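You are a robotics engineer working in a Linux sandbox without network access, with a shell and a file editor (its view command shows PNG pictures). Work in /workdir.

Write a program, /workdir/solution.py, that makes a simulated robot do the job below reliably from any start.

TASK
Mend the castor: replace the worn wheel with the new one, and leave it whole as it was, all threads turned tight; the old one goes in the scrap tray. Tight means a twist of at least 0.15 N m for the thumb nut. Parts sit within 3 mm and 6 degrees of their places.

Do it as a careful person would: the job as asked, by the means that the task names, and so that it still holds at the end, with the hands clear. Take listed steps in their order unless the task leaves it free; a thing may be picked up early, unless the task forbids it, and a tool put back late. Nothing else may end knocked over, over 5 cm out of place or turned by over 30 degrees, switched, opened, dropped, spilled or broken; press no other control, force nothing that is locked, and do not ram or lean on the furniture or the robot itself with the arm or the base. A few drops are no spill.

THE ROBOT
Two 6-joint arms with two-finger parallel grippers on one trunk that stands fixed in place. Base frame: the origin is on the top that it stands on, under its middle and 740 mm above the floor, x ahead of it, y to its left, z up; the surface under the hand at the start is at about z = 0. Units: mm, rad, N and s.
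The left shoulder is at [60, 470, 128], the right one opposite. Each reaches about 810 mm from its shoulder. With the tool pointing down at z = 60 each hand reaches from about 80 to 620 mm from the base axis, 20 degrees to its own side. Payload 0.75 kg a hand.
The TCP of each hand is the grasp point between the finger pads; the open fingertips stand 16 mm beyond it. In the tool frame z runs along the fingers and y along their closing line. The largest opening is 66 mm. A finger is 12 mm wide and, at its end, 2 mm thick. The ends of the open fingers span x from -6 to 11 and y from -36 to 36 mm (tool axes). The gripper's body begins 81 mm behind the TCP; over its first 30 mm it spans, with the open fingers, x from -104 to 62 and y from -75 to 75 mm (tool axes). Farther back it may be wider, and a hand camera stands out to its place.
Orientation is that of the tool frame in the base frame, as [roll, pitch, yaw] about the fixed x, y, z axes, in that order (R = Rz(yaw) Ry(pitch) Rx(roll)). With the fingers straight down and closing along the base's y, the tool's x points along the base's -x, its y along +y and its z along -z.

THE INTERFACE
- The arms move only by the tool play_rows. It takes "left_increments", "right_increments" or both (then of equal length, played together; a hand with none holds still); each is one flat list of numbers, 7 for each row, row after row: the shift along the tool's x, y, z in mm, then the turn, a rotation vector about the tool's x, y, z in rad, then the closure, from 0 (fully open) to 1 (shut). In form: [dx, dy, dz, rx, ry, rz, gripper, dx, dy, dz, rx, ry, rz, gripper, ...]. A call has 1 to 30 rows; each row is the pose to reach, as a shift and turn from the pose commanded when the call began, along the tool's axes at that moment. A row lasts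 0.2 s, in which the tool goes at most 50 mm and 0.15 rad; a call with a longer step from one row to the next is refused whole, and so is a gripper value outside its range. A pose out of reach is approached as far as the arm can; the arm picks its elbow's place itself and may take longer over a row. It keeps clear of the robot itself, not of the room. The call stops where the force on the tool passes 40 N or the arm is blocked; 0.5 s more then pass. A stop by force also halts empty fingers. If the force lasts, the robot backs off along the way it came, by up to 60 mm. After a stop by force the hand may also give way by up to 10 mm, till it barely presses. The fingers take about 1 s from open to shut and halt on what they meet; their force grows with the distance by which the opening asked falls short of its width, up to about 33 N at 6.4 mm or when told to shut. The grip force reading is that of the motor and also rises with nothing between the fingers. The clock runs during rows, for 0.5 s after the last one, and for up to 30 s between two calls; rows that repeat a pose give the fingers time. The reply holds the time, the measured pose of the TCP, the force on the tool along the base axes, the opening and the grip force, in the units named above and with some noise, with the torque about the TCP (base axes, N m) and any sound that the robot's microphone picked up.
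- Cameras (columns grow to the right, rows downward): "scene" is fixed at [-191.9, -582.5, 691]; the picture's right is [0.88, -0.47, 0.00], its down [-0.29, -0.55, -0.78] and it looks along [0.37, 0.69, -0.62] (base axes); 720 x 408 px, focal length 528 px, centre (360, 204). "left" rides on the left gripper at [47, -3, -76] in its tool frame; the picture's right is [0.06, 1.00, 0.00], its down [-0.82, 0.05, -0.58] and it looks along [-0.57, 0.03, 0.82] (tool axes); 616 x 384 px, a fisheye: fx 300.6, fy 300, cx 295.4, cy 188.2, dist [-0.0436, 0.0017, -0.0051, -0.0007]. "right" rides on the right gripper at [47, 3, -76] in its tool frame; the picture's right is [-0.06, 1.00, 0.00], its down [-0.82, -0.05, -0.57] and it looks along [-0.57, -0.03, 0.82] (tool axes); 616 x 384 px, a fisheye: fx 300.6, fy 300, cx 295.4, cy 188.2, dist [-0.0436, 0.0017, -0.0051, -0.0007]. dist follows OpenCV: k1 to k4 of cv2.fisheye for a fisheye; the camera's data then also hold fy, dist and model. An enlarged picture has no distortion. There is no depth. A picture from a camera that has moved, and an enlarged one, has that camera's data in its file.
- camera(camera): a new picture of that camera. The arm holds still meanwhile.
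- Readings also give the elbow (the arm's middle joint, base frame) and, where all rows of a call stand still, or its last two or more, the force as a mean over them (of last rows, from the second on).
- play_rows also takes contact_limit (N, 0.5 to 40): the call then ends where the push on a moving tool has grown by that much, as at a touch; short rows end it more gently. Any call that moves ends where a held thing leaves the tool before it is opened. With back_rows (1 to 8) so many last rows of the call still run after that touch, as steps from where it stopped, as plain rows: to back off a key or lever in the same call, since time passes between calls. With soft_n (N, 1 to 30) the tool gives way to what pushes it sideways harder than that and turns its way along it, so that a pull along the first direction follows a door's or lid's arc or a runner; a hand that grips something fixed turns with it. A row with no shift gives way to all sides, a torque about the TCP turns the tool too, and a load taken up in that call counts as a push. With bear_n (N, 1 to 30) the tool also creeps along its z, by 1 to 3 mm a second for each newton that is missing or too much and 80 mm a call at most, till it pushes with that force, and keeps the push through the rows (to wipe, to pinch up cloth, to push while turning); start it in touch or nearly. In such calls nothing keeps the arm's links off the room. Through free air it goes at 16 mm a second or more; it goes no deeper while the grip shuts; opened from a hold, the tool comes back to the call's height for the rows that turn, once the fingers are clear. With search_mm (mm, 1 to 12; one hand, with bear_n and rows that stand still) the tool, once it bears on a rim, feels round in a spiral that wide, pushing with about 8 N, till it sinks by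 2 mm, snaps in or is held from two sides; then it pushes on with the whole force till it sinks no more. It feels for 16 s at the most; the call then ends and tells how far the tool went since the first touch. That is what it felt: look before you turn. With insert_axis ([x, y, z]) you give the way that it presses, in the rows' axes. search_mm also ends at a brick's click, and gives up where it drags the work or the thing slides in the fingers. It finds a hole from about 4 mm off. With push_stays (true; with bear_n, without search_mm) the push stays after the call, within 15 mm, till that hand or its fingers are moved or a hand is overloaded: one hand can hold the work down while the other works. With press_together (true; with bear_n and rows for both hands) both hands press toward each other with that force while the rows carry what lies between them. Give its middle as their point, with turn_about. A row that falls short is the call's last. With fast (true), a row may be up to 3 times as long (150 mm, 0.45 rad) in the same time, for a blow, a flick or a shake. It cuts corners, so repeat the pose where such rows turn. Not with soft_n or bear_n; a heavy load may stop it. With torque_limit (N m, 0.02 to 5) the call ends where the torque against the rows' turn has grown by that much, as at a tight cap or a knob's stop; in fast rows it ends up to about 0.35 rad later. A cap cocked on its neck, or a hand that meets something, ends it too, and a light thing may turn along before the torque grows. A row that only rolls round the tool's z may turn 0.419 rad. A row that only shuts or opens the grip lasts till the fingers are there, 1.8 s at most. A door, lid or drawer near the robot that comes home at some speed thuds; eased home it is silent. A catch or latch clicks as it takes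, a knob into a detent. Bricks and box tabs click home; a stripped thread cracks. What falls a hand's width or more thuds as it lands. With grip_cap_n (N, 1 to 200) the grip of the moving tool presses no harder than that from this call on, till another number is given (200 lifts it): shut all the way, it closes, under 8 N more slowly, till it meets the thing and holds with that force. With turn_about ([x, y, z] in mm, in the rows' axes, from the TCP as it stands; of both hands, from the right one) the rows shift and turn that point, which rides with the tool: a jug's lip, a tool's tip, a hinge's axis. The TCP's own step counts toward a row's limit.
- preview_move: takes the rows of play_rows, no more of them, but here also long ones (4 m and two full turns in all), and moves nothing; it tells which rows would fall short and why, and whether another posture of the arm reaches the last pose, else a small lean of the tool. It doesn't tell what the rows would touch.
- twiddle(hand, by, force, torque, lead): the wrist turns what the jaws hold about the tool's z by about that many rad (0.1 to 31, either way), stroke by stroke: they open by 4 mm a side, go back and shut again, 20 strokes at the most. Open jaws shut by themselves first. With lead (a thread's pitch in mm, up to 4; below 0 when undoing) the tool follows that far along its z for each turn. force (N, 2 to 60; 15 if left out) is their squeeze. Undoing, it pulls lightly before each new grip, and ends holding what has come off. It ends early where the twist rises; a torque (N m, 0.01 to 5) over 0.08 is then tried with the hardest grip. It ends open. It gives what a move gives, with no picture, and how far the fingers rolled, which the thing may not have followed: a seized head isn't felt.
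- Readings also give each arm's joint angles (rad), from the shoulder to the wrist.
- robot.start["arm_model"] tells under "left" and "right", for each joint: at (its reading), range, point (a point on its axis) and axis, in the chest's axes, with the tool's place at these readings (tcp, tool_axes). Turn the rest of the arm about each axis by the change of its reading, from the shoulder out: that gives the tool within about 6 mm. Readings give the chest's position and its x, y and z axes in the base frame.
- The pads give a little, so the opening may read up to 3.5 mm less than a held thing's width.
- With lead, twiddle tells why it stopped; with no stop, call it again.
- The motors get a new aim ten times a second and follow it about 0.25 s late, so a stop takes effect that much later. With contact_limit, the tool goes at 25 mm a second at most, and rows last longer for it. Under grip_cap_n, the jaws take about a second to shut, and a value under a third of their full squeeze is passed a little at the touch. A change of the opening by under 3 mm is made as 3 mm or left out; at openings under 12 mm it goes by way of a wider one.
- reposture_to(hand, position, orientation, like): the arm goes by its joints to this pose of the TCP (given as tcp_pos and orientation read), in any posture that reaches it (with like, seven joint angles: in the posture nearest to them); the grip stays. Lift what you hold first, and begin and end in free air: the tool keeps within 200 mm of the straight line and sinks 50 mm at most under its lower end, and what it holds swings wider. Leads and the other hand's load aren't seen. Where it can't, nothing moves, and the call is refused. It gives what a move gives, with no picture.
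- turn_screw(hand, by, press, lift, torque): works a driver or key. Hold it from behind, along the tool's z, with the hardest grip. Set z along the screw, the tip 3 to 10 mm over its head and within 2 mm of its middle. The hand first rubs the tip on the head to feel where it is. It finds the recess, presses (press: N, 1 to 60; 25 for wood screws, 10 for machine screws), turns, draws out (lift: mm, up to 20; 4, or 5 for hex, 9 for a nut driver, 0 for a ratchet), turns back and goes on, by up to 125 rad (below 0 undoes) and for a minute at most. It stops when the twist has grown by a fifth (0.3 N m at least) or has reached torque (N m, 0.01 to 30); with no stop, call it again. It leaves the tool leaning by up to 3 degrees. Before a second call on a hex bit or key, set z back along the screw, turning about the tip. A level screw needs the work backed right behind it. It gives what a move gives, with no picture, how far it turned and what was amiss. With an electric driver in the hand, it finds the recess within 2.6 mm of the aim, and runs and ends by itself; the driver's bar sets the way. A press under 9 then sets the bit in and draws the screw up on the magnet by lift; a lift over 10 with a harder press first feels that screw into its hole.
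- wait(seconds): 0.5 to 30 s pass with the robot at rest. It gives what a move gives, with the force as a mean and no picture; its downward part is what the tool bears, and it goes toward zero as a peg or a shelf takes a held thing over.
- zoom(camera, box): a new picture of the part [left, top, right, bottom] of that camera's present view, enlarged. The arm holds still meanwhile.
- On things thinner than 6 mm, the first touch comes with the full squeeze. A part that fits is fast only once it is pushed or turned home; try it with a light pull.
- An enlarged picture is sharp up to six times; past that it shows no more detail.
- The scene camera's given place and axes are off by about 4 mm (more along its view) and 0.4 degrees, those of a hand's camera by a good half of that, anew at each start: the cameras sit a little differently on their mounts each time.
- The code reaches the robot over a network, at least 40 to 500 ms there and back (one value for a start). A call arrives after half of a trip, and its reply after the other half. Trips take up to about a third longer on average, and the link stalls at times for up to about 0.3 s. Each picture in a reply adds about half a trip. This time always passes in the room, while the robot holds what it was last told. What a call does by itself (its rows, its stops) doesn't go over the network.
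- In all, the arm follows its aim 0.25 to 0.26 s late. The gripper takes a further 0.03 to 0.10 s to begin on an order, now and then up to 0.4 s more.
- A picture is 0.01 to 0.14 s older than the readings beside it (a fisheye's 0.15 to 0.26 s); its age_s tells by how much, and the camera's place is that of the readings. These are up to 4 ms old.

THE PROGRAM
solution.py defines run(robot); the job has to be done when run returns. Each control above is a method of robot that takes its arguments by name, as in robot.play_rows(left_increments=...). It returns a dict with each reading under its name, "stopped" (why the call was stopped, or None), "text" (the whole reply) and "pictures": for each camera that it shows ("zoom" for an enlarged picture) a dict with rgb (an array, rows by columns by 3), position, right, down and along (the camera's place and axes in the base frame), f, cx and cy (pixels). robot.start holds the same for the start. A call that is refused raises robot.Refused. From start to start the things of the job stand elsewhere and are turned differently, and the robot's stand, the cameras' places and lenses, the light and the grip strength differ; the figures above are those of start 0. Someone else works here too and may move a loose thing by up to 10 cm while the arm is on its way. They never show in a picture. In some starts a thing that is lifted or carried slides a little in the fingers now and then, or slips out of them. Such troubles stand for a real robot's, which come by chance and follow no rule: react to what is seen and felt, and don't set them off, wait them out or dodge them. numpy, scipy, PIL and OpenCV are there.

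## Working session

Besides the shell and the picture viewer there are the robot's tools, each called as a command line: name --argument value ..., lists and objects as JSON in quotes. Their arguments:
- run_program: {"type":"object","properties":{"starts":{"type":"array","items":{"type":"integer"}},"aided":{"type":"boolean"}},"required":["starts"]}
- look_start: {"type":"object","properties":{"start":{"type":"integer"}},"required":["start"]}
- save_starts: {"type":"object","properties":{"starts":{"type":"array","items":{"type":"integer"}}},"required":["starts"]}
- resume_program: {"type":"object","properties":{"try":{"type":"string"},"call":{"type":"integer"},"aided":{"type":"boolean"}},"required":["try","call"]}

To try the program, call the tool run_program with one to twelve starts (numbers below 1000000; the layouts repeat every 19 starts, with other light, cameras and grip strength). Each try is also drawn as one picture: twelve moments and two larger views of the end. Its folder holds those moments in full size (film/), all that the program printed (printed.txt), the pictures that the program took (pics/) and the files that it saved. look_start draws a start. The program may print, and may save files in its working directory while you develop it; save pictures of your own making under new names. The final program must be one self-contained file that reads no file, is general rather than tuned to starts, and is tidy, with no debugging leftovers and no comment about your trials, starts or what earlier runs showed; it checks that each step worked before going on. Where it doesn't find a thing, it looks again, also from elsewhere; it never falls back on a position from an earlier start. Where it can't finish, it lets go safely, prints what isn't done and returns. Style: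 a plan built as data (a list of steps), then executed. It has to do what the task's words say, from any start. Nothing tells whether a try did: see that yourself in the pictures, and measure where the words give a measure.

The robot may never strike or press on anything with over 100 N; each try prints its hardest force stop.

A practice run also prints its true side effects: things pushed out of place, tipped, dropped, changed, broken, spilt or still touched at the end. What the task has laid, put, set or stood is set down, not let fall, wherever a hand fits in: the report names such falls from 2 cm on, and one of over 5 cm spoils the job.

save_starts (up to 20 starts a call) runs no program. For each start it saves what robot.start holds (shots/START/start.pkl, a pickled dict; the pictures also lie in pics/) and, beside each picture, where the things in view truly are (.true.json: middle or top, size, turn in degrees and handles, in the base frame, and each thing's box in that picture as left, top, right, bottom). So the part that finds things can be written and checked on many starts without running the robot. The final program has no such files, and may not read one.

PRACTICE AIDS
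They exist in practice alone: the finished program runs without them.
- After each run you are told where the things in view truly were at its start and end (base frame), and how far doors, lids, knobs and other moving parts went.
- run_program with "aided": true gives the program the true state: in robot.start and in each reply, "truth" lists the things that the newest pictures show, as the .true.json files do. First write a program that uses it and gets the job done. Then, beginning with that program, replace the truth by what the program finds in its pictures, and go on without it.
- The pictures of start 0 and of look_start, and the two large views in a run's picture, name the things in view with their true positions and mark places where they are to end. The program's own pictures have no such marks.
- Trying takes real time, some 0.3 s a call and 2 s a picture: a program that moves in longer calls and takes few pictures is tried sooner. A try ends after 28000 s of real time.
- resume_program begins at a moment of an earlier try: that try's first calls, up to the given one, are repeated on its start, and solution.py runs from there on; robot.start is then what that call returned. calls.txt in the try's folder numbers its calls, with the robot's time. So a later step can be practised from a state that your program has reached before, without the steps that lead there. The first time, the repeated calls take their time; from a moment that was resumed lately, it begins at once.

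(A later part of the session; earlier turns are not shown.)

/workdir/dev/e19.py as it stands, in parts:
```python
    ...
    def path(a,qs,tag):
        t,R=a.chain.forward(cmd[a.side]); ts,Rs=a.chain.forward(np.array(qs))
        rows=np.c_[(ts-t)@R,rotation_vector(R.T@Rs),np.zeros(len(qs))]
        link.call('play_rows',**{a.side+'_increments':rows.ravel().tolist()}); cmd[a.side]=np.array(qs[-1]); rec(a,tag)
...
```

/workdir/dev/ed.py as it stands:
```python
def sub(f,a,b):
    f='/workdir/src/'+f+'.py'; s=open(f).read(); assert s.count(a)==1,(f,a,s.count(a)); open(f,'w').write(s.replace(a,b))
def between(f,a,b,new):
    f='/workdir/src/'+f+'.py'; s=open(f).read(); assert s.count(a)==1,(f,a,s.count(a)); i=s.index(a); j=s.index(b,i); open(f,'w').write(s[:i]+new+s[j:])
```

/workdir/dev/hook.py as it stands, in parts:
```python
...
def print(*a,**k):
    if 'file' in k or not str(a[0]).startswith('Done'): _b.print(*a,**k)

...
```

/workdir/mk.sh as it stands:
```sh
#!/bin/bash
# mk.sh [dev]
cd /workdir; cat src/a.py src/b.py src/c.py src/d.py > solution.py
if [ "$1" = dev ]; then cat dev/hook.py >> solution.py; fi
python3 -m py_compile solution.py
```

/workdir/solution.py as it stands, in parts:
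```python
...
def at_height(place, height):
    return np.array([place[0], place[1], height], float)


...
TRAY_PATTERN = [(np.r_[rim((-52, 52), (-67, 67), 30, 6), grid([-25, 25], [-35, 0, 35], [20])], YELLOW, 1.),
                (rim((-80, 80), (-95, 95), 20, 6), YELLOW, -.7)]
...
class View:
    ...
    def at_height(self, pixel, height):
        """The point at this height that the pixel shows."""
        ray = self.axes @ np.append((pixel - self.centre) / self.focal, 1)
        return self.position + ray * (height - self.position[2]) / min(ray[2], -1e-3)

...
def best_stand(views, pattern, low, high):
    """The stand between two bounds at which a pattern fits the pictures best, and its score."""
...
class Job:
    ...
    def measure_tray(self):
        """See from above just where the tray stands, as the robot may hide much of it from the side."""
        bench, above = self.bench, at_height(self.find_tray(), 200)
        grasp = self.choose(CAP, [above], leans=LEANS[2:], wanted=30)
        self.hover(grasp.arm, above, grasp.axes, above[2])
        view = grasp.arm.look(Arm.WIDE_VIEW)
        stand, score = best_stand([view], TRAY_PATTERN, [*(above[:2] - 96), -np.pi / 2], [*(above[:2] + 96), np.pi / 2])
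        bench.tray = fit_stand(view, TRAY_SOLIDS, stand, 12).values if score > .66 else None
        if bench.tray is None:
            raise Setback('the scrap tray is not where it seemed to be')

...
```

run_program --starts '[309,312,307,311,316,320]' --aided true

```text
start 309: the program ran to its end; ended at 1134 s after 571 calls; force stops 0; side effects: none; picture: runs/050_start309/film.png
truly, at the start (base frame, mm): new wheel middle [177.0, 293.0, 11.0], turned -165.0 degrees; hub cap middle [90.0, 80.0, 87.0], turned -90.0 degrees; worn wheel middle [90.0, 80.0, 63.0], turned -90.0 degrees; scrap tray top [90.0, -160.0, 4.0], turned -90.0 degrees
truly, at the end (base frame, mm): new wheel middle [90.0, 80.0, 63.0], turned -162.0 degrees; hub cap middle [90.0, 80.0, 87.0], turned -89.0 degrees; worn wheel middle [91.0, -157.0, 15.0], turned -74.0 degrees; scrap tray top [90.0, -160.0, 4.0], turned -90.0 degrees; scrap tray middle [90.0, -160.0, 20.0], turned -90.0 degrees; leaflet middle [375.0, -41.0, 133.0], turned -81.0 degrees
jig [89. 81. -1.] tray [  91. -170.  -84.] leaflet [379.3 -46.6  10.2] new [182. 292.  -0.] [array([ 3.,  1., -0.]), array([-11.,  -4.,  -0.])]
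jig [89. 81. -1.] tray [  89. -158.   -1.] leaflet [379.3 -46.6  10.2] new [182. 292.  -0.] [array([ 3.,  1., -0.]), array([-11.,  -4.,  -0.])]
The thumb nut has taken a twist of 0.38 N m
calls 571 robot time 1133.4 real 671

start 312: the program ran to its end; ended at 698 s after 394 calls; force stops 0; side effects: none; picture: runs/050_start312/film.png
truly, at the start (base frame, mm): new wheel middle [256.0, 67.0, 11.0], turned 143.0 degrees; hub cap middle [290.0, -120.0, 87.0], turned -90.0 degrees; worn wheel middle [290.0, -120.0, 63.0], turned -90.0 degrees; scrap tray top [290.0, -360.0, 4.0], turned -90.0 degrees; scrap tray middle [290.0, -360.0, 20.0], turned -90.0 degrees; leaflet middle [568.0, -109.0, 133.0], turned -86.0 degrees
truly, at the end (base frame, mm): new wheel middle [290.0, -119.0, 63.0], turned -141.0 degrees; hub cap middle [290.0, -120.0, 89.0], turned -81.0 degrees; worn wheel middle [289.0, -359.0, 15.0], turned -89.0 degrees; scrap tray top [290.0, -360.0, 4.0], turned -90.0 degrees; scrap tray middle [290.0, -360.0, 20.0], turned -90.0 degrees
jig [ 315. -127.   -1.] tray [ 320. -367.    1.] leaflet [ 604.5 -114.2    4.1] new [271.  61.   0.] [array([38., -0., -0.]), array([16., -3., -0.])]
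jig [ 315. -127.   -1.] tray [ 312. -366.   -1.] leaflet [ 604.5 -114.2    4.1] new [271.  61.   0.] [array([38., -0., -0.]), array([16., -3., -0.])]
The thumb nut has taken a twist of 0.34 N m
calls 394 robot time 697.5 real 429

start 307: the program ran to its end; ended at 716 s after 396 calls; force stops 0; side effects: none; picture: runs/050_start307/film.png
truly, at the start (base frame, mm): new wheel middle [212.0, 132.0, 11.0], turned -49.0 degrees; hub cap middle [240.0, -20.0, 87.0], turned -90.0 degrees; worn wheel middle [240.0, -20.0, 63.0], turned -90.0 degrees; scrap tray top [240.0, -260.0, 4.0], turned -90.0 degrees; scrap tray middle [240.0, -260.0, 20.0], turned -90.0 degrees; leaflet middle [497.0, 86.0, 133.0], turned -77.0 degrees
truly, at the end (base frame, mm): new wheel middle [240.0, -19.0, 63.0], turned -50.0 degrees; hub cap middle [240.0, -20.0, 87.0], turned -80.0 degrees; worn wheel middle [241.0, -258.0, 15.0], turned -90.0 degrees; scrap tray top [240.0, -260.0, 4.0], turned -90.0 degrees; scrap tray middle [240.0, -260.0, 20.0], turned -90.0 degrees
jig [239. -42.   2.] tray [ 246. -274.   -0.] leaflet [493.   80.5  16.9] new [203. 112.  -0.] [array([  2., -23.,  -1.]), array([  4., -25.,  -2.])]
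jig [239. -42.   2.] tray [ 244. -281.    2.] leaflet [493.   80.5  16.9] new [203. 112.  -0.] [array([  2., -23.,  -1.]), array([  4., -25.,  -2.])]
Setback (lay the thumb nut aside): the thumb nut is no longer in the fingers
Setback (fit the spacer): the spacer is not in view
The thumb nut has taken a twist of 0.31 N m
calls 396 robot time 716.0 real 431

start 311: the program ran to its end; ended at 1025 s after 486 calls; force stops 0; side effects: none; picture: runs/050_start311/film.png
truly, at the start (base frame, mm): new wheel middle [31.0, 116.0, 11.0], turned -52.0 degrees; hub cap middle [140.0, 30.0, 87.0], turned -90.0 degrees; worn wheel middle [140.0, 30.0, 63.0], turned -90.0 degrees; scrap tray top [140.0, -210.0, 4.0], turned -90.0 degrees; leaflet middle [383.0, 57.0, 133.0], turned -83.0 degrees; scrap tray middle [140.0, -210.0, 20.0], turned -90.0 degrees
truly, at the end (base frame, mm): new wheel middle [140.0, 30.0, 63.0], turned -76.0 degrees; hub cap middle [140.0, 30.0, 89.0], turned -90.0 degrees; worn wheel middle [151.0, -206.0, 15.0], turned -91.0 degrees; scrap tray top [140.0, -210.0, 4.0], turned -90.0 degrees; scrap tray middle [140.0, -210.0, 20.0], turned -90.0 degrees; leaflet middle [383.0, 57.0, 133.0], turned -83.0 degrees
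jig [117.  23.  -2.] tray [ 145. -230.    2.] leaflet [361.8  39.5   2.9] new [  8. 119.   0.] [array([-23., -14.,  -3.]), array([-34., -11.,  -1.])]
jig [117.  23.  -2.] tray [ 119. -214.   -2.] leaflet [361.8  39.5   2.9] new [  8. 119.   0.] [array([-23., -14.,  -3.]), array([-34., -11.,  -1.])]
The thumb nut has taken a twist of 0.40 N m
calls 486 robot time 1025.4 real 609

start 316: the program ran to its end; ended at 708 s after 386 calls; force stops 0; side effects: none; picture: runs/050_start316/film.png
truly, at the start (base frame, mm): new wheel middle [324.0, 258.0, 11.0], turned 136.0 degrees; hub cap middle [290.0, 30.0, 87.0], turned -90.0 degrees; worn wheel middle [290.0, 30.0, 63.0], turned -90.0 degrees; scrap tray top [290.0, -210.0, 4.0], turned -90.0 degrees; leaflet middle [519.0, 116.0, 133.0], turned -86.0 degrees; scrap tray middle [290.0, -210.0, 20.0], turned -90.0 degrees
truly, at the end (base frame, mm): new wheel middle [290.0, 30.0, 63.0], turned 135.0 degrees; hub cap middle [290.0, 30.0, 87.0], turned -92.0 degrees; worn wheel middle [287.0, -208.0, 15.0], turned -55.0 degrees; scrap tray top [290.0, -210.0, 4.0], turned -90.0 degrees; scrap tray middle [290.0, -210.0, 20.0], turned -90.0 degrees
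jig [288.  17.   1.] tray [ 306. -217.   91.] leaflet [515.9 107.2   7. ] new [315. 239.  -0.] [array([  3., -13.,  -0.]), array([  2., -11.,  -0.])]
jig [288.  17.   1.] tray [ 288. -221.    1.] leaflet [515.9 107.2   7. ] new [315. 239.  -0.] [array([  3., -13.,  -0.]), array([  2., -11.,  -0.])]
The thumb nut has taken a twist of 0.49 N m
calls 386 robot time 707.9 real 424

start 320: the program ran to its end; ended at 1018 s after 448 calls; force stops 0; side effects: none; picture: runs/050_start320/film.png
truly, at the start (base frame, mm): new wheel middle [229.0, 224.0, 11.0], turned 57.0 degrees; hub cap middle [140.0, 30.0, 87.0], turned -90.0 degrees; worn wheel middle [140.0, 30.0, 63.0], turned -90.0 degrees; scrap tray top [140.0, -210.0, 4.0], turned -90.0 degrees; leaflet middle [448.0, -3.0, 133.0], turned -93.0 degrees; scrap tray middle [140.0, -210.0, 20.0], turned -90.0 degrees
truly, at the end (base frame, mm): new wheel middle [140.0, 29.0, 63.0], turned 57.0 degrees; hub cap middle [140.0, 30.0, 87.0], turned -89.0 degrees; worn wheel middle [139.0, -210.0, 15.0], turned -73.0 degrees; scrap tray top [140.0, -210.0, 4.0], turned -90.0 degrees; scrap tray middle [140.0, -210.0, 20.0], turned -90.0 degrees
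jig [153.  30.   1.] tray [ 166. -196.    0.] leaflet [470.2  11.4  -0.4] new [235. 236.   0.] [array([10.,  5., -1.]), array([21., -1., -1.])]
jig [153.  30.   1.] tray [ 156. -210.    1.] leaflet [470.2  11.4  -0.4] new [235. 236.   0.] [array([10.,  5., -1.]), array([21., -1., -1.])]
The thumb nut has taken a twist of 0.32 N m
calls 448 robot time 1017.8 real 606
```

```bash
cd /workdir && python3 - <<'E'
import sys; sys.path.insert(0,'dev')
from ed import *
sub('d',"""        stand, score = best_stand([view], TRAY_PATTERN, [*(above[:2] - 96), -np.pi / 2], [*(above[:2] + 96), np.pi / 2])
""","""        middle, span = at_height(above, 0), np.array([96, 96, np.pi / 2])
        stand, score = best_stand([view], TRAY_PATTERN, middle - span, middle + span)
""")
E
./mk.sh && awk 'length>118' solution.py | wc -l; grep -n -A12 "def measure_tray" solution.py; cp solution.py dev/clean_v5.py; rm -rf src_v5; cp -r src src_v5; grep -c -E "truth|_say|imwrite|pickle" solution.py; md5sum solution.py
```

```text
0
1497:    def measure_tray(self):
1498-        """See from above just where the tray stands, as the robot may hide much of it from the side."""
1499-        bench, above = self.bench, at_height(self.find_tray(), 200)
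1500-        grasp = self.choose(CAP, [above], leans=LEANS[2:], wanted=30)
1501-        self.hover(grasp.arm, above, grasp.axes, above[2])
1502-        view = grasp.arm.look(Arm.WIDE_VIEW)
1503-        middle, span = at_height(above, 0), np.array([96, 96, np.pi / 2])
1504-        stand, score = best_stand([view], TRAY_PATTERN, middle - span, middle + span)
1505-        bench.tray = fit_stand(view, TRAY_SOLIDS, stand, 12).values if score > .66 else None
1506-        if bench.tray is None:
1507-            raise Setback('the scrap tray is not where it seemed to be')
1508-
1509-    def take_off(self, part):
0
5627bd35a08b2eb0e735817577cdd1e1  solution.py
```

run_program --starts '[500,501,502,503,504,505,506,507,508,509,510,511]'

```text
start 500: the program ran to its end; ended at 912 s after 413 calls; force stops 0; side effects: none; picture: runs/051_start500/film.png
truly, at the start (base frame, mm): new wheel middle [124.0, 211.0, 11.0], turned 132.0 degrees; hub cap middle [140.0, 30.0, 87.0], turned -90.0 degrees; worn wheel middle [140.0, 30.0, 63.0], turned -90.0 degrees; scrap tray top [140.0, -210.0, 4.0], turned -90.0 degrees; leaflet middle [444.0, 54.0, 133.0], turned -84.0 degrees; scrap tray middle [140.0, -210.0, 20.0], turned -90.0 degrees
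truly, at the end (base frame, mm): new wheel middle [140.0, 30.0, 63.0], turned 132.0 degrees; hub cap middle [140.0, 30.0, 87.0], turned -90.0 degrees; worn wheel middle [145.0, -208.0, 15.0], turned -90.0 degrees; scrap tray top [140.0, -210.0, 4.0], turned -90.0 degrees; scrap tray middle [140.0, -210.0, 20.0], turned -90.0 degrees; leaflet middle [444.0, 54.0, 133.0], turned -84.0 degrees
Done: find the things
Done: see just where the scrap tray stands
Done: take off the cap
Done: undo the thumb nut
Done: lay the thumb nut aside
Done: take off the spacer
Done: put the worn wheel in the scrap tray
Done: fit the new wheel
Done: fit the spacer
Done: put the thumb nut on the axle
The thumb nut has taken a twist of 0.43 N m
Done: turn the thumb nut tight
Done: put the cap on
Done: press the cap home
Done: take the hands clear

start 501: the program ran to its end; ended at 875 s after 419 calls; force stops 0; side effects: none; picture: runs/051_start501/film.png
truly, at the start (base frame, mm): new wheel middle [31.0, 116.0, 11.0], turned -52.0 degrees; hub cap middle [140.0, 30.0, 87.0], turned -90.0 degrees; worn wheel middle [140.0, 30.0, 63.0], turned -90.0 degrees; scrap tray top [140.0, -210.0, 4.0], turned -90.0 degrees; leaflet middle [383.0, 57.0, 133.0], turned -83.0 degrees; scrap tray middle [140.0, -210.0, 20.0], turned -90.0 degrees
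truly, at the end (base frame, mm): new wheel middle [140.0, 30.0, 63.0], turned -86.0 degrees; hub cap middle [140.0, 30.0, 89.0], turned -89.0 degrees; worn wheel middle [140.0, -208.0, 15.0], turned -90.0 degrees; scrap tray top [140.0, -210.0, 4.0], turned -90.0 degrees; scrap tray middle [140.0, -210.0, 20.0], turned -90.0 degrees; leaflet middle [383.0, 57.0, 133.0], turned -83.0 degrees
Done: find the things
Done: see just where the scrap tray stands
Done: take off the cap
Done: undo the thumb nut
Done: lay the thumb nut aside
Done: take off the spacer
Done: put the worn wheel in the scrap tray
Done: fit the new wheel
Done: fit the spacer
Done: put the thumb nut on the axle
The thumb nut has taken a twist of 0.31 N m
Done: turn the thumb nut tight
Done: put the cap on
Done: press the cap home
Done: take the hands clear

start 502: the program ran to its end; ended at 591 s after 355 calls; force stops 0; side effects: none; picture: runs/051_start502/film.png
truly, at the start (base frame, mm): new wheel middle [256.0, 67.0, 11.0], turned 143.0 degrees; hub cap middle [290.0, -120.0, 87.0], turned -90.0 degrees; worn wheel middle [290.0, -120.0, 63.0], turned -90.0 degrees; scrap tray top [290.0, -360.0, 4.0], turned -90.0 degrees; scrap tray middle [290.0, -360.0, 20.0], turned -90.0 degrees; leaflet middle [568.0, -109.0, 133.0], turned -86.0 degrees
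truly, at the end (base frame, mm): new wheel middle [290.0, -120.0, 63.0], turned -129.0 degrees; hub cap middle [290.0, -120.0, 87.0], turned -72.0 degrees; worn wheel middle [297.0, -357.0, 15.0], turned -90.0 degrees; scrap tray top [290.0, -360.0, 4.0], turned -90.0 degrees; scrap tray middle [290.0, -360.0, 20.0], turned -90.0 degrees
Done: find the things
Done: see just where the scrap tray stands
Done: take off the cap
Done: undo the thumb nut
Done: lay the thumb nut aside
Done: take off the spacer
Done: put the worn wheel in the scrap tray
Done: fit the new wheel
Done: fit the spacer
Done: put the thumb nut on the axle
The thumb nut has taken a twist of 0.32 N m
Done: turn the thumb nut tight
Done: put the cap on
Done: press the cap home
Done: take the hands clear

start 503: the program ran to its end; ended at 954 s after 421 calls; force stops 0; side effects: none; picture: runs/051_start503/film.png
truly, at the start (base frame, mm): new wheel middle [128.0, 192.0, 11.0], turned 171.0 degrees; hub cap middle [140.0, -20.0, 87.0], turned -90.0 degrees; worn wheel middle [140.0, -20.0, 63.0], turned -90.0 degrees; scrap tray top [140.0, -260.0, 4.0], turned -90.0 degrees; leaflet middle [388.0, -59.0, 133.0], turned -83.0 degrees; scrap tray middle [140.0, -260.0, 20.0], turned -90.0 degrees
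truly, at the end (base frame, mm): new wheel middle [140.0, -20.0, 63.0], turned 175.0 degrees; hub cap middle [140.0, -20.0, 87.0], turned -100.0 degrees; worn wheel middle [145.0, -258.0, 15.0], turned -90.0 degrees; scrap tray top [140.0, -260.0, 4.0], turned -90.0 degrees; scrap tray middle [140.0, -260.0, 20.0], turned -90.0 degrees; leaflet middle [388.0, -59.0, 133.0], turned -83.0 degrees
Done: find the things
Done: see just where the scrap tray stands
Done: take off the cap
Done: undo the thumb nut
Done: lay the thumb nut aside
Done: take off the spacer
Done: put the worn wheel in the scrap tray
Done: fit the new wheel
Done: fit the spacer
Done: put the thumb nut on the axle
The thumb nut has taken a twist of 0.42 N m
Done: turn the thumb nut tight
Done: put the cap on
Done: press the cap home
Done: take the hands clear

start 504: the program ran to its end; ended at 732 s after 360 calls; force stops 0; side effects: none; picture: runs/051_start504/film.png
truly, at the start (base frame, mm): new wheel middle [196.0, 232.0, 11.0], turned -168.0 degrees; hub cap middle [240.0, -20.0, 87.0], turned -90.0 degrees; worn wheel middle [240.0, -20.0, 63.0], turned -90.0 degrees; scrap tray top [240.0, -260.0, 4.0], turned -90.0 degrees; scrap tray middle [240.0, -260.0, 20.0], turned -90.0 degrees; leaflet middle [561.0, -37.0, 133.0], turned -92.0 degrees
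truly, at the end (base frame, mm): new wheel middle [240.0, -19.0, 63.0], turned -173.0 degrees; hub cap middle [240.0, -20.0, 87.0], turned -91.0 degrees; worn wheel middle [243.0, -259.0, 15.0], turned -90.0 degrees; scrap tray top [240.0, -260.0, 4.0], turned -90.0 degrees; scrap tray middle [240.0, -260.0, 20.0], turned -90.0 degrees
Done: find the things
Done: see just where the scrap tray stands
Done: take off the cap
Done: undo the thumb nut
Done: lay the thumb nut aside
Done: take off the spacer
Done: put the worn wheel in the scrap tray
Done: fit the new wheel
Done: fit the spacer
Done: put the thumb nut on the axle
The thumb nut has taken a twist of 0.39 N m
Done: turn the thumb nut tight
Done: put the cap on
Done: press the cap home
Done: take the hands clear

start 505: the program ran to its end; ended at 595 s after 327 calls; force stops 0; side effects: none; picture: runs/051_start505/film.png
truly, at the start (base frame, mm): new wheel middle [193.0, 264.0, 11.0], turned 133.0 degrees; hub cap middle [190.0, -20.0, 87.0], turned -90.0 degrees; worn wheel middle [190.0, -20.0, 63.0], turned -90.0 degrees; scrap tray top [190.0, -260.0, 4.0], turned -90.0 degrees; leaflet middle [459.0, 33.0, 133.0], turned -94.0 degrees; scrap tray middle [190.0, -260.0, 20.0], turned -90.0 degrees
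truly, at the end (base frame, mm): new wheel middle [190.0, -20.0, 63.0], turned 132.0 degrees; hub cap middle [190.0, -20.0, 87.0], turned -89.0 degrees; worn wheel middle [192.0, -257.0, 15.0], turned -89.0 degrees; scrap tray top [190.0, -260.0, 4.0], turned -90.0 degrees; scrap tray middle [190.0, -260.0, 20.0], turned -90.0 degrees
Done: find the things
Done: see just where the scrap tray stands
Done: take off the cap
Done: undo the thumb nut
Done: lay the thumb nut aside
Done: take off the spacer
Done: put the worn wheel in the scrap tray
Done: fit the new wheel
Done: fit the spacer
Done: put the thumb nut on the axle
The thumb nut has taken a twist of 0.33 N m
Done: turn the thumb nut tight
Done: put the cap on
Done: press the cap home
Done: take the hands clear

start 506: the program ran to its end; ended at 619 s after 366 calls; force stops 0; side effects: none; picture: runs/051_start506/film.png
truly, at the start (base frame, mm): new wheel middle [324.0, 258.0, 11.0], turned 136.0 degrees; hub cap middle [290.0, 30.0, 87.0], turned -90.0 degrees; worn wheel middle [290.0, 30.0, 63.0], turned -90.0 degrees; scrap tray top [290.0, -210.0, 4.0], turned -90.0 degrees; scrap tray middle [290.0, -210.0, 20.0], turned -90.0 degrees; leaflet middle [519.0, 116.0, 133.0], turned -86.0 degrees
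truly, at the end (base frame, mm): new wheel middle [290.0, 30.0, 63.0], turned 132.0 degrees; hub cap middle [290.0, 30.0, 89.0], turned -77.0 degrees; worn wheel middle [289.0, -208.0, 15.0], turned -55.0 degrees; scrap tray top [290.0, -210.0, 4.0], turned -90.0 degrees; scrap tray middle [290.0, -210.0, 20.0], turned -90.0 degrees; leaflet middle [519.0, 116.0, 133.0], turned -86.0 degrees
Done: find the things
Done: see just where the scrap tray stands
Done: take off the cap
Done: undo the thumb nut
Done: lay the thumb nut aside
Done: take off the spacer
Done: put the worn wheel in the scrap tray
Setback (fit the new wheel): the new wheel is not in view
Done: fit the new wheel
Done: fit the spacer
Done: put the thumb nut on the axle
The thumb nut has taken a twist of 0.44 N m
Done: turn the thumb nut tight
Done: put the cap on
Done: press the cap home
Done: take the hands clear

start 507: the program ran to its end; ended at 624 s after 337 calls; force stops 0; side effects: none; picture: runs/051_start507/film.png
truly, at the start (base frame, mm): new wheel middle [230.0, 228.0, 11.0], turned -11.0 degrees; hub cap middle [190.0, 80.0, 87.0], turned -90.0 degrees; worn wheel middle [190.0, 80.0, 63.0], turned -90.0 degrees; scrap tray top [190.0, -160.0, 4.0], turned -90.0 degrees; leaflet middle [435.0, 183.0, 133.0], turned -75.0 degrees; scrap tray middle [190.0, -160.0, 20.0], turned -90.0 degrees
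truly, at the end (base frame, mm): new wheel middle [190.0, 80.0, 63.0], turned -13.0 degrees; hub cap middle [190.0, 80.0, 87.0], turned -90.0 degrees; worn wheel middle [195.0, -158.0, 15.0], turned -56.0 degrees; scrap tray top [190.0, -160.0, 4.0], turned -90.0 degrees; leaflet middle [435.0, 183.0, 133.0], turned -75.0 degrees; scrap tray middle [190.0, -160.0, 20.0], turned -90.0 degrees
Done: find the things
Done: see just where the scrap tray stands
Done: take off the cap
Done: undo the thumb nut
Done: lay the thumb nut aside
Done: take off the spacer
Done: put the worn wheel in the scrap tray
Setback (fit the new wheel): the new wheel is not where it was expected
Done: fit the new wheel
Done: fit the spacer
Done: put the thumb nut on the axle
The thumb nut has taken a twist of 0.48 N m
Done: turn the thumb nut tight
Done: put the cap on
Done: press the cap home
Done: take the hands clear

start 508: the program ran to its end; ended at 566 s after 336 calls; force stops 0; side effects: none; picture: runs/051_start508/film.png
truly, at the start (base frame, mm): new wheel middle [278.0, -69.0, 11.0], turned -64.0 degrees; hub cap middle [240.0, 30.0, 87.0], turned -90.0 degrees; worn wheel middle [240.0, 30.0, 63.0], turned -90.0 degrees; scrap tray top [240.0, -210.0, 4.0], turned -90.0 degrees; scrap tray middle [240.0, -210.0, 20.0], turned -90.0 degrees; leaflet middle [527.0, -64.0, 133.0], turned -99.0 degrees
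truly, at the end (base frame, mm): new wheel middle [240.0, 30.0, 63.0], turned -115.0 degrees; hub cap middle [240.0, 30.0, 87.0], turned -90.0 degrees; worn wheel middle [238.0, -207.0, 15.0], turned -95.0 degrees; scrap tray top [240.0, -210.0, 4.0], turned -90.0 degrees; scrap tray middle [240.0, -210.0, 20.0], turned -90.0 degrees
Done: find the things
Done: see just where the scrap tray stands
Done: take off the cap
Done: undo the thumb nut
Done: lay the thumb nut aside
Done: take off the spacer
Done: put the worn wheel in the scrap tray
Done: fit the new wheel
Done: fit the spacer
Done: put the thumb nut on the axle
The thumb nut has taken a twist of 0.61 N m
Done: turn the thumb nut tight
Done: put the cap on
Done: press the cap home
Done: take the hands clear

start 509: the program ran to its end; ended at 733 s after 343 calls; force stops 0; side effects: none; picture: runs/051_start509/film.png
truly, at the start (base frame, mm): new wheel middle [364.0, 126.0, 11.0], turned 131.0 degrees; hub cap middle [240.0, -20.0, 87.0], turned -90.0 degrees; worn wheel middle [240.0, -20.0, 63.0], turned -90.0 degrees; scrap tray top [240.0, -260.0, 4.0], turned -90.0 degrees; scrap tray middle [240.0, -260.0, 20.0], turned -90.0 degrees; leaflet middle [551.0, -58.0, 133.0], turned -94.0 degrees
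truly, at the end (base frame, mm): new wheel middle [239.0, -20.0, 63.0], turned 127.0 degrees; hub cap middle [240.0, -20.0, 87.0], turned -90.0 degrees; worn wheel middle [243.0, -259.0, 15.0], turned -90.0 degrees; scrap tray top [240.0, -260.0, 4.0], turned -90.0 degrees; scrap tray middle [240.0, -260.0, 20.0], turned -90.0 degrees
Done: find the things
Done: see just where the scrap tray stands
Done: take off the cap
Done: undo the thumb nut
Done: lay the thumb nut aside
Done: take off the spacer
Done: put the worn wheel in the scrap tray
Done: fit the new wheel
Done: fit the spacer
Done: put the thumb nut on the axle
The thumb nut has taken a twist of 0.31 N m
Done: turn the thumb nut tight
Done: put the cap on
Done: press the cap home
Done: take the hands clear

start 510: the program ran to its end; ended at 917 s after 462 calls; force stops 0; side effects: none; picture: runs/051_start510/film.png
truly, at the start (base frame, mm): new wheel middle [230.0, 224.0, 11.0], turned 57.0 degrees; hub cap middle [140.0, 30.0, 87.0], turned -90.0 degrees; worn wheel middle [140.0, 30.0, 63.0], turned -90.0 degrees; scrap tray top [140.0, -210.0, 4.0], turned -90.0 degrees; leaflet middle [448.0, -3.0, 133.0], turned -93.0 degrees; scrap tray middle [140.0, -210.0, 20.0], turned -90.0 degrees
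truly, at the end (base frame, mm): new wheel middle [140.0, 30.0, 63.0], turned 55.0 degrees; hub cap middle [140.0, 30.0, 87.0], turned -89.0 degrees; worn wheel middle [139.0, -210.0, 15.0], turned -73.0 degrees; scrap tray top [140.0, -210.0, 4.0], turned -90.0 degrees; scrap tray middle [140.0, -210.0, 20.0], turned -90.0 degrees
Done: find the things
Done: see just where the scrap tray stands
Done: take off the cap
Done: undo the thumb nut
Done: lay the thumb nut aside
Done: take off the spacer
Done: put the worn wheel in the scrap tray
Done: fit the new wheel
Done: fit the spacer
Setback (put the thumb nut on the axle): the thumb nut is not where it was expected
Done: put the thumb nut on the axle
The thumb nut has taken a twist of 0.32 N m
Done: turn the thumb nut tight
Done: put the cap on
Done: press the cap home
Done: take the hands clear

start 511: the program ran to its end; ended at 668 s after 354 calls; force stops 0; side effects: none; picture: runs/051_start511/film.png
truly, at the start (base frame, mm): new wheel middle [194.0, 10.0, 11.0], turned 54.0 degrees; hub cap middle [290.0, -70.0, 87.0], turned -90.0 degrees; worn wheel middle [290.0, -70.0, 63.0], turned -90.0 degrees; scrap tray top [290.0, -310.0, 4.0], turned -90.0 degrees; scrap tray middle [290.0, -310.0, 20.0], turned -90.0 degrees; leaflet middle [568.0, -113.0, 133.0], turned -77.0 degrees
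truly, at the end (base frame, mm): new wheel middle [290.0, -70.0, 63.0], turned 62.0 degrees; hub cap middle [290.0, -70.0, 87.0], turned -72.0 degrees; worn wheel middle [293.0, -307.0, 15.0], turned -90.0 degrees; scrap tray top [290.0, -310.0, 4.0], turned -90.0 degrees; scrap tray middle [290.0, -310.0, 20.0], turned -90.0 degrees
Done: find the things
Done: see just where the scrap tray stands
Done: take off the cap
Done: undo the thumb nut
Done: lay the thumb nut aside
Done: take off the spacer
Done: put the worn wheel in the scrap tray
Done: fit the new wheel
Setback (fit the spacer): the spacer is not in view
Done: fit the spacer
Done: put the thumb nut on the axle
The thumb nut has taken a twist of 0.42 N m
Done: turn the thumb nut tight
Done: put the cap on
Done: press the cap home
Done: take the hands clear
```

run_program --starts '[512,513,514,515,516,517,518,519,520,521,522,523]'

```text
start 512: the program ran to its end; ended at 547 s after 320 calls; force stops 0; side effects: none; picture: runs/052_start512/film.png
truly, at the start (base frame, mm): new wheel middle [293.0, 73.0, 11.0], turned -154.0 degrees; hub cap middle [240.0, -70.0, 87.0], turned -90.0 degrees; worn wheel middle [240.0, -70.0, 63.0], turned -90.0 degrees; scrap tray top [240.0, -310.0, 4.0], turned -90.0 degrees; scrap tray middle [240.0, -310.0, 20.0], turned -90.0 degrees; leaflet middle [516.0, -105.0, 133.0], turned -79.0 degrees
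truly, at the end (base frame, mm): new wheel middle [240.0, -69.0, 63.0], turned -8.0 degrees; hub cap middle [240.0, -70.0, 89.0], turned -159.0 degrees; worn wheel middle [238.0, -308.0, 15.0], turned -90.0 degrees; scrap tray top [240.0, -310.0, 4.0], turned -90.0 degrees; scrap tray middle [240.0, -310.0, 20.0], turned -90.0 degrees
Done: find the things
Done: see just where the scrap tray stands
Done: take off the cap
Done: undo the thumb nut
Done: lay the thumb nut aside
Done: take off the spacer
Done: put the worn wheel in the scrap tray
Done: fit the new wheel
Done: fit the spacer
Done: put the thumb nut on the axle
The thumb nut has taken a twist of 0.31 N m
Done: turn the thumb nut tight
Done: put the cap on
Done: press the cap home
Done: take the hands clear

start 513: the program ran to its end; ended at 643 s after 332 calls; force stops 0; side effects: none; picture: runs/052_start513/film.png
truly, at the start (base frame, mm): new wheel middle [163.0, 166.0, 11.0], turned 142.0 degrees; hub cap middle [190.0, 30.0, 87.0], turned -90.0 degrees; worn wheel middle [190.0, 30.0, 63.0], turned -90.0 degrees; scrap tray top [190.0, -210.0, 4.0], turned -90.0 degrees; leaflet middle [426.0, 137.0, 133.0], turned -84.0 degrees; scrap tray middle [190.0, -210.0, 20.0], turned -90.0 degrees
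truly, at the end (base frame, mm): new wheel middle [191.0, 30.0, 63.0], turned 141.0 degrees; hub cap middle [190.0, 30.0, 89.0], turned -168.0 degrees; worn wheel middle [189.0, -207.0, 15.0], turned -90.0 degrees; scrap tray top [190.0, -210.0, 4.0], turned -90.0 degrees; scrap tray middle [190.0, -210.0, 20.0], turned -90.0 degrees; leaflet middle [426.0, 137.0, 133.0], turned -84.0 degrees
Done: find the things
Done: see just where the scrap tray stands
Done: take off the cap
Done: undo the thumb nut
Done: lay the thumb nut aside
Done: take off the spacer
Done: put the worn wheel in the scrap tray
Done: fit the new wheel
Done: fit the spacer
Done: put the thumb nut on the axle
The thumb nut has taken a twist of 0.50 N m
Done: turn the thumb nut tight
Done: put the cap on
Done: press the cap home
Done: take the hands clear

start 514: the program ran to its end; ended at 894 s after 414 calls; force stops 0; side effects: none; picture: runs/052_start514/film.png
truly, at the start (base frame, mm): new wheel middle [190.0, 199.0, 11.0], turned 28.0 degrees; hub cap middle [140.0, 30.0, 87.0], turned -90.0 degrees; worn wheel middle [140.0, 30.0, 63.0], turned -90.0 degrees; scrap tray top [140.0, -210.0, 4.0], turned -90.0 degrees; leaflet middle [404.0, -36.0, 133.0], turned -93.0 degrees; scrap tray middle [140.0, -210.0, 20.0], turned -90.0 degrees
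truly, at the end (base frame, mm): new wheel middle [140.0, 29.0, 63.0], turned 27.0 degrees; hub cap middle [140.0, 30.0, 87.0], turned -90.0 degrees; worn wheel middle [140.0, -209.0, 15.0], turned -90.0 degrees; scrap tray top [140.0, -210.0, 4.0], turned -90.0 degrees; scrap tray middle [140.0, -210.0, 20.0], turned -90.0 degrees; leaflet middle [404.0, -36.0, 133.0], turned -93.0 degrees
Done: find the things
Done: see just where the scrap tray stands
Done: take off the cap
Done: undo the thumb nut
Done: lay the thumb nut aside
Done: take off the spacer
Done: put the worn wheel in the scrap tray
Done: fit the new wheel
Done: fit the spacer
Done: put the thumb nut on the axle
The thumb nut has taken a twist of 0.35 N m
Done: turn the thumb nut tight
Done: put the cap on
Done: press the cap home
Done: take the hands clear

start 515: the program ran to its end; ended at 590 s after 362 calls; force stops 0; side effects: none; picture: runs/052_start515/film.png
truly, at the start (base frame, mm): new wheel middle [146.0, 274.0, 11.0], turned 126.0 degrees; hub cap middle [240.0, 80.0, 87.0], turned -90.0 degrees; worn wheel middle [240.0, 80.0, 63.0], turned -90.0 degrees; scrap tray top [240.0, -160.0, 4.0], turned -90.0 degrees; leaflet middle [488.0, 124.0, 133.0], turned -90.0 degrees; scrap tray middle [240.0, -160.0, 20.0], turned -90.0 degrees
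truly, at the end (base frame, mm): new wheel middle [240.0, 81.0, 63.0], turned 117.0 degrees; hub cap middle [240.0, 80.0, 87.0], turned -89.0 degrees; worn wheel middle [238.0, -158.0, 15.0], turned 56.0 degrees; scrap tray top [240.0, -160.0, 4.0], turned -90.0 degrees; scrap tray middle [240.0, -160.0, 20.0], turned -90.0 degrees; leaflet middle [488.0, 124.0, 133.0], turned -90.0 degrees
Done: find the things
Done: see just where the scrap tray stands
Done: take off the cap
Done: undo the thumb nut
Done: lay the thumb nut aside
Done: take off the spacer
Done: put the worn wheel in the scrap tray
Done: fit the new wheel
Done: fit the spacer
Done: put the thumb nut on the axle
The thumb nut has taken a twist of 0.55 N m
Done: turn the thumb nut tight
Done: put the cap on
Done: press the cap home
Done: take the hands clear

start 516: the program ran to its end; ended at 309 s after 170 calls; force stops 0; side effects: none; picture: runs/052_start516/film.png
truly, at the start (base frame, mm): new wheel middle [212.0, 132.0, 11.0], turned -49.0 degrees; hub cap middle [240.0, -20.0, 87.0], turned -90.0 degrees; worn wheel middle [240.0, -20.0, 63.0], turned -90.0 degrees; scrap tray top [240.0, -260.0, 4.0], turned -90.0 degrees; leaflet middle [497.0, 86.0, 133.0], turned -77.0 degrees; scrap tray middle [240.0, -260.0, 20.0], turned -90.0 degrees
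truly, at the end (base frame, mm): new wheel middle [212.0, 132.0, 11.0], turned -49.0 degrees; spacer middle [315.0, 105.0, 4.0], turned -81.0 degrees; thumb nut middle [162.0, -117.0, 6.0], turned -145.0 degrees; hub cap middle [363.0, -146.0, 13.0], turned -90.0 degrees; worn wheel middle [347.0, -277.0, 11.0], turned -91.0 degrees; scrap tray top [240.0, -260.0, 4.0], turned -90.0 degrees; scrap tray middle [240.0, -260.0, 20.0], turned -90.0 degrees
Done: find the things
Done: see just where the scrap tray stands
Done: take off the cap
Done: undo the thumb nut
Done: lay the thumb nut aside
Done: take off the spacer
Setback (put the worn wheel in the scrap tray): the tray is not where it was
Setback (put the worn wheel in the scrap tray): the tray is not where it was
Setback (put the worn wheel in the scrap tray): the tray is not where it was
Setback (put the worn wheel in the scrap tray): the tray is not where it was
Setback (put the worn wheel in the scrap tray): the tray is not where it was
Setback (put the worn wheel in the scrap tray): the tray is not where it was
Setback (put the worn wheel in the scrap tray): the tray is not where it was
Setback (put the worn wheel in the scrap tray): the tray is not where it was
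Setback (let go): something is in the way of the worn wheel
Not done: put the worn wheel in the scrap tray; fit the new wheel; fit the spacer; put the thumb nut on the axle; turn the thumb nut tight; put the cap on; press the cap home; take the hands clear

start 517: the program ran to its end; ended at 798 s after 391 calls; force stops 0; side effects: none; picture: runs/052_start517/film.png
truly, at the start (base frame, mm): new wheel middle [122.0, -6.0, 11.0], turned -5.0 degrees; hub cap middle [240.0, -20.0, 87.0], turned -90.0 degrees; worn wheel middle [240.0, -20.0, 63.0], turned -90.0 degrees; scrap tray top [240.0, -260.0, 4.0], turned -90.0 degrees; leaflet middle [468.0, 103.0, 133.0], turned -86.0 degrees; scrap tray middle [240.0, -260.0, 20.0], turned -90.0 degrees
truly, at the end (base frame, mm): new wheel middle [240.0, -20.0, 63.0], turned 21.0 degrees; hub cap middle [240.0, -20.0, 89.0], turned -91.0 degrees; worn wheel middle [241.0, -259.0, 15.0], turned -90.0 degrees; scrap tray top [240.0, -260.0, 4.0], turned -90.0 degrees; scrap tray middle [240.0, -260.0, 20.0], turned -90.0 degrees; leaflet middle [468.0, 103.0, 133.0], turned -86.0 degrees
Done: find the things
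Done: see just where the scrap tray stands
Done: take off the cap
Done: undo the thumb nut
Done: lay the thumb nut aside
Done: take off the spacer
Done: put the worn wheel in the scrap tray
Setback (fit the new wheel): the new wheel is not where it was expected
Done: fit the new wheel
Done: fit the spacer
Done: put the thumb nut on the axle
The thumb nut has taken a twist of 0.47 N m
Done: turn the thumb nut tight
Done: put the cap on
Done: press the cap home
Done: take the hands clear

start 518: the program ran to its end; ended at 1011 s after 500 calls; force stops 0; side effects: none; picture: runs/052_start518/film.png
truly, at the start (base frame, mm): new wheel middle [177.0, 293.0, 11.0], turned -165.0 degrees; hub cap middle [90.0, 80.0, 87.0], turned -90.0 degrees; worn wheel middle [90.0, 80.0, 63.0], turned -90.0 degrees; scrap tray top [90.0, -160.0, 4.0], turned -90.0 degrees
truly, at the end (base frame, mm): new wheel middle [90.0, 80.0, 63.0], turned -159.0 degrees; hub cap middle [90.0, 80.0, 89.0], turned -90.0 degrees; worn wheel middle [89.0, -159.0, 15.0], turned -74.0 degrees; scrap tray top [90.0, -160.0, 4.0], turned -90.0 degrees; scrap tray middle [90.0, -160.0, 20.0], turned -90.0 degrees; leaflet middle [375.0, -41.0, 133.0], turned -81.0 degrees
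Done: find the things
Done: see just where the scrap tray stands
Done: take off the cap
Done: undo the thumb nut
Done: lay the thumb nut aside
Done: take off the spacer
Done: put the worn wheel in the scrap tray
Done: fit the new wheel
Done: fit the spacer
Done: put the thumb nut on the axle
The thumb nut has taken a twist of 0.50 N m
Done: turn the thumb nut tight
Done: put the cap on
Done: press the cap home
Done: take the hands clear

start 519: the program ran to its end; ended at 1003 s after 430 calls; force stops 0; side effects: none; picture: runs/052_start519/film.png
truly, at the start (base frame, mm): new wheel middle [124.0, 211.0, 11.0], turned 132.0 degrees; hub cap middle [140.0, 30.0, 87.0], turned -90.0 degrees; worn wheel middle [140.0, 30.0, 63.0], turned -90.0 degrees; scrap tray top [140.0, -210.0, 4.0], turned -90.0 degrees; leaflet middle [444.0, 54.0, 133.0], turned -84.0 degrees; scrap tray middle [140.0, -210.0, 20.0], turned -90.0 degrees
truly, at the end (base frame, mm): new wheel middle [140.0, 30.0, 63.0], turned 134.0 degrees; hub cap middle [140.0, 30.0, 87.0], turned -91.0 degrees; worn wheel middle [145.0, -208.0, 15.0], turned -90.0 degrees; scrap tray top [140.0, -210.0, 4.0], turned -90.0 degrees; scrap tray middle [140.0, -210.0, 20.0], turned -90.0 degrees
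Done: find the things
Done: see just where the scrap tray stands
Done: take off the cap
Done: undo the thumb nut
Done: lay the thumb nut aside
Done: take off the spacer
Done: put the worn wheel in the scrap tray
Setback (fit the new wheel): the left hand was stopped on its way
Setback (fit the new wheel): the left hand was stopped on its way
Done: fit the new wheel
Done: fit the spacer
Setback (put the thumb nut on the axle): the thumb nut is not in view
Setback (put the thumb nut on the axle): the thumb nut does not lie as it was expected to
Done: put the thumb nut on the axle
The thumb nut has taken a twist of 0.34 N m
Done: turn the thumb nut tight
Done: put the cap on
Done: press the cap home
Done: take the hands clear

start 520: the program ran to its end; ended at 1050 s after 429 calls; force stops 0; side effects: none; picture: runs/052_start520/film.png
truly, at the start (base frame, mm): new wheel middle [31.0, 116.0, 11.0], turned -52.0 degrees; hub cap middle [140.0, 30.0, 87.0], turned -90.0 degrees; worn wheel middle [140.0, 30.0, 63.0], turned -90.0 degrees; scrap tray top [140.0, -210.0, 4.0], turned -90.0 degrees; leaflet middle [383.0, 57.0, 133.0], turned -83.0 degrees; scrap tray middle [140.0, -210.0, 20.0], turned -90.0 degrees
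truly, at the end (base frame, mm): new wheel middle [140.0, 30.0, 63.0], turned -80.0 degrees; hub cap middle [140.0, 30.0, 87.0], turned -100.0 degrees; worn wheel middle [140.0, -208.0, 15.0], turned -90.0 degrees; scrap tray top [140.0, -210.0, 4.0], turned -90.0 degrees; scrap tray middle [140.0, -210.0, 20.0], turned -90.0 degrees; leaflet middle [383.0, 57.0, 133.0], turned -83.0 degrees
Done: find the things
Done: see just where the scrap tray stands
Done: take off the cap
Done: undo the thumb nut
Done: lay the thumb nut aside
Done: take off the spacer
Done: put the worn wheel in the scrap tray
Setback (fit the new wheel): the new wheel is no longer in the fingers
Setback (fit the new wheel): the new wheel is no longer in the fingers
Done: fit the new wheel
Done: fit the spacer
Done: put the thumb nut on the axle
The thumb nut has taken a twist of 0.41 N m
Done: turn the thumb nut tight
Done: put the cap on
Done: press the cap home
Done: take the hands clear

start 521: the program ran to its end; ended at 573 s after 333 calls; force stops 0; side effects: none; picture: runs/052_start521/film.png
truly, at the start (base frame, mm): new wheel middle [256.0, 67.0, 11.0], turned 143.0 degrees; hub cap middle [290.0, -120.0, 87.0], turned -90.0 degrees; worn wheel middle [290.0, -120.0, 63.0], turned -90.0 degrees; scrap tray top [290.0, -360.0, 4.0], turned -90.0 degrees; scrap tray middle [290.0, -360.0, 20.0], turned -90.0 degrees; leaflet middle [568.0, -109.0, 133.0], turned -86.0 degrees
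truly, at the end (base frame, mm): new wheel middle [290.0, -120.0, 63.0], turned -131.0 degrees; hub cap middle [290.0, -120.0, 89.0], turned -72.0 degrees; worn wheel middle [300.0, -362.0, 15.0], turned -90.0 degrees; scrap tray top [290.0, -360.0, 4.0], turned -90.0 degrees; scrap tray middle [290.0, -360.0, 20.0], turned -90.0 degrees
Done: find the things
Done: see just where the scrap tray stands
Done: take off the cap
Done: undo the thumb nut
Done: lay the thumb nut aside
Done: take off the spacer
Done: put the worn wheel in the scrap tray
Done: fit the new wheel
Done: fit the spacer
Done: put the thumb nut on the axle
The thumb nut has taken a twist of 0.32 N m
Done: turn the thumb nut tight
Done: put the cap on
Done: press the cap home
Done: take the hands clear

start 522: the program ran to its end; ended at 1058 s after 436 calls; force stops 0; side effects: none; picture: runs/052_start522/film.png
truly, at the start (base frame, mm): new wheel middle [128.0, 192.0, 11.0], turned 171.0 degrees; hub cap middle [140.0, -20.0, 87.0], turned -90.0 degrees; worn wheel middle [140.0, -20.0, 63.0], turned -90.0 degrees; scrap tray top [140.0, -260.0, 4.0], turned -90.0 degrees; leaflet middle [388.0, -59.0, 133.0], turned -83.0 degrees; scrap tray middle [140.0, -260.0, 20.0], turned -90.0 degrees
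truly, at the end (base frame, mm): new wheel middle [140.0, -20.0, 63.0], turned 171.0 degrees; hub cap middle [140.0, -20.0, 87.0], turned -89.0 degrees; worn wheel middle [144.0, -261.0, 15.0], turned -90.0 degrees; scrap tray top [140.0, -260.0, 4.0], turned -90.0 degrees; scrap tray middle [140.0, -260.0, 20.0], turned -90.0 degrees; leaflet middle [388.0, -59.0, 133.0], turned -83.0 degrees
Done: find the things
Done: see just where the scrap tray stands
Done: take off the cap
Done: undo the thumb nut
Done: lay the thumb nut aside
Done: take off the spacer
Done: put the worn wheel in the scrap tray
Done: fit the new wheel
Done: fit the spacer
Done: put the thumb nut on the axle
The thumb nut has taken a twist of 0.39 N m
Done: turn the thumb nut tight
Done: put the cap on
Done: press the cap home
Done: take the hands clear

start 523: the program ran to its end; ended at 657 s after 391 calls; force stops 0; side effects: none; picture: runs/052_start523/film.png
truly, at the start (base frame, mm): new wheel middle [196.0, 232.0, 11.0], turned -168.0 degrees; hub cap middle [240.0, -20.0, 87.0], turned -90.0 degrees; worn wheel middle [240.0, -20.0, 63.0], turned -90.0 degrees; scrap tray top [240.0, -260.0, 4.0], turned -90.0 degrees; leaflet middle [561.0, -37.0, 133.0], turned -92.0 degrees; scrap tray middle [240.0, -260.0, 20.0], turned -90.0 degrees
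truly, at the end (base frame, mm): new wheel middle [240.0, -21.0, 63.0], turned -170.0 degrees; hub cap middle [240.0, -20.0, 89.0], turned -90.0 degrees; worn wheel middle [243.0, -262.0, 15.0], turned -89.0 degrees; scrap tray top [240.0, -260.0, 4.0], turned -90.0 degrees; scrap tray middle [240.0, -260.0, 20.0], turned -90.0 degrees
Done: find the things
Done: see just where the scrap tray stands
Done: take off the cap
Done: undo the thumb nut
Setback (lay the thumb nut aside): the thumb nut is no longer in the fingers
Done: lay the thumb nut aside
Done: take off the spacer
Done: put the worn wheel in the scrap tray
Setback (fit the new wheel): the new wheel is no longer in the fingers
Done: fit the new wheel
Done: fit the spacer
Done: put the thumb nut on the axle
The thumb nut has taken a twist of 0.46 N m
Done: turn the thumb nut tight
Done: put the cap on
Done: press the cap home
Done: take the hands clear
```

```bash
cd /workdir && ls runs/052_start516/pics | grep png | tr '\n' ' '; python3 - <<'E'
import glob,cv2,numpy as np
fs=sorted(glob.glob('/workdir/runs/052_start516/pics/*.png'))
sel=[f for f in fs if 'zoom' in f]
sel=[sel[6]]+fs[-21:-16]
print(sel)
ims=[cv2.resize(cv2.imread(f),(480,400)) for f in sel]
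for im,f in zip(ims,sel): cv2.putText(im,f[-13:],(4,20),0,.7,(0,0,255),2)
cv2.imwrite('/workdir/v/s516.png',np.vstack([np.hstack(ims[:3]),np.hstack(ims[3:])]))
E
```

```text
000_left.png 000_right.png 000_scene.png 004_scene.png 005_scene.png 006_scene.png 007_scene.png 010_zoom.png 012_zoom.png 014_zoom.png 018_zoom.png 021_zoom.png 023_zoom.png 026_zoom.png 030_zoom.png 032_zoom.png 042_zoom.png 050_zoom.png 054_zoom.png 123_zoom.png 130_zoom.png 135_zoom.png 138_zoom.png 145_zoom.png 152_zoom.png 157_zoom.png 159_zoom.png 166_zoom.png 167_scene.png 169_zoom.png 170_scene.png 172_zoom.png 173_scene.png 175_zoom.png 176_scene.png 178_zoom.png 179_scene.png 181_zoom.png 182_scene.png 184_zoom.png 185_scene.png 187_zoom.png 189_zoom.png 195_zoom.png 201_zoom.png ['/workdir/runs/052_start516/pics/026_zoom.png', '/workdir/runs/052_start516/pics/152_zoom.png', '/workdir/runs/052_start516/pics/157_zoom.png', '/workdir/runs/052_start516/pics/159_zoom.png', '/workdir/runs/052_start516/pics/166_zoom.png', '/workdir/runs/052_start516/pics/167_scene.png']
```

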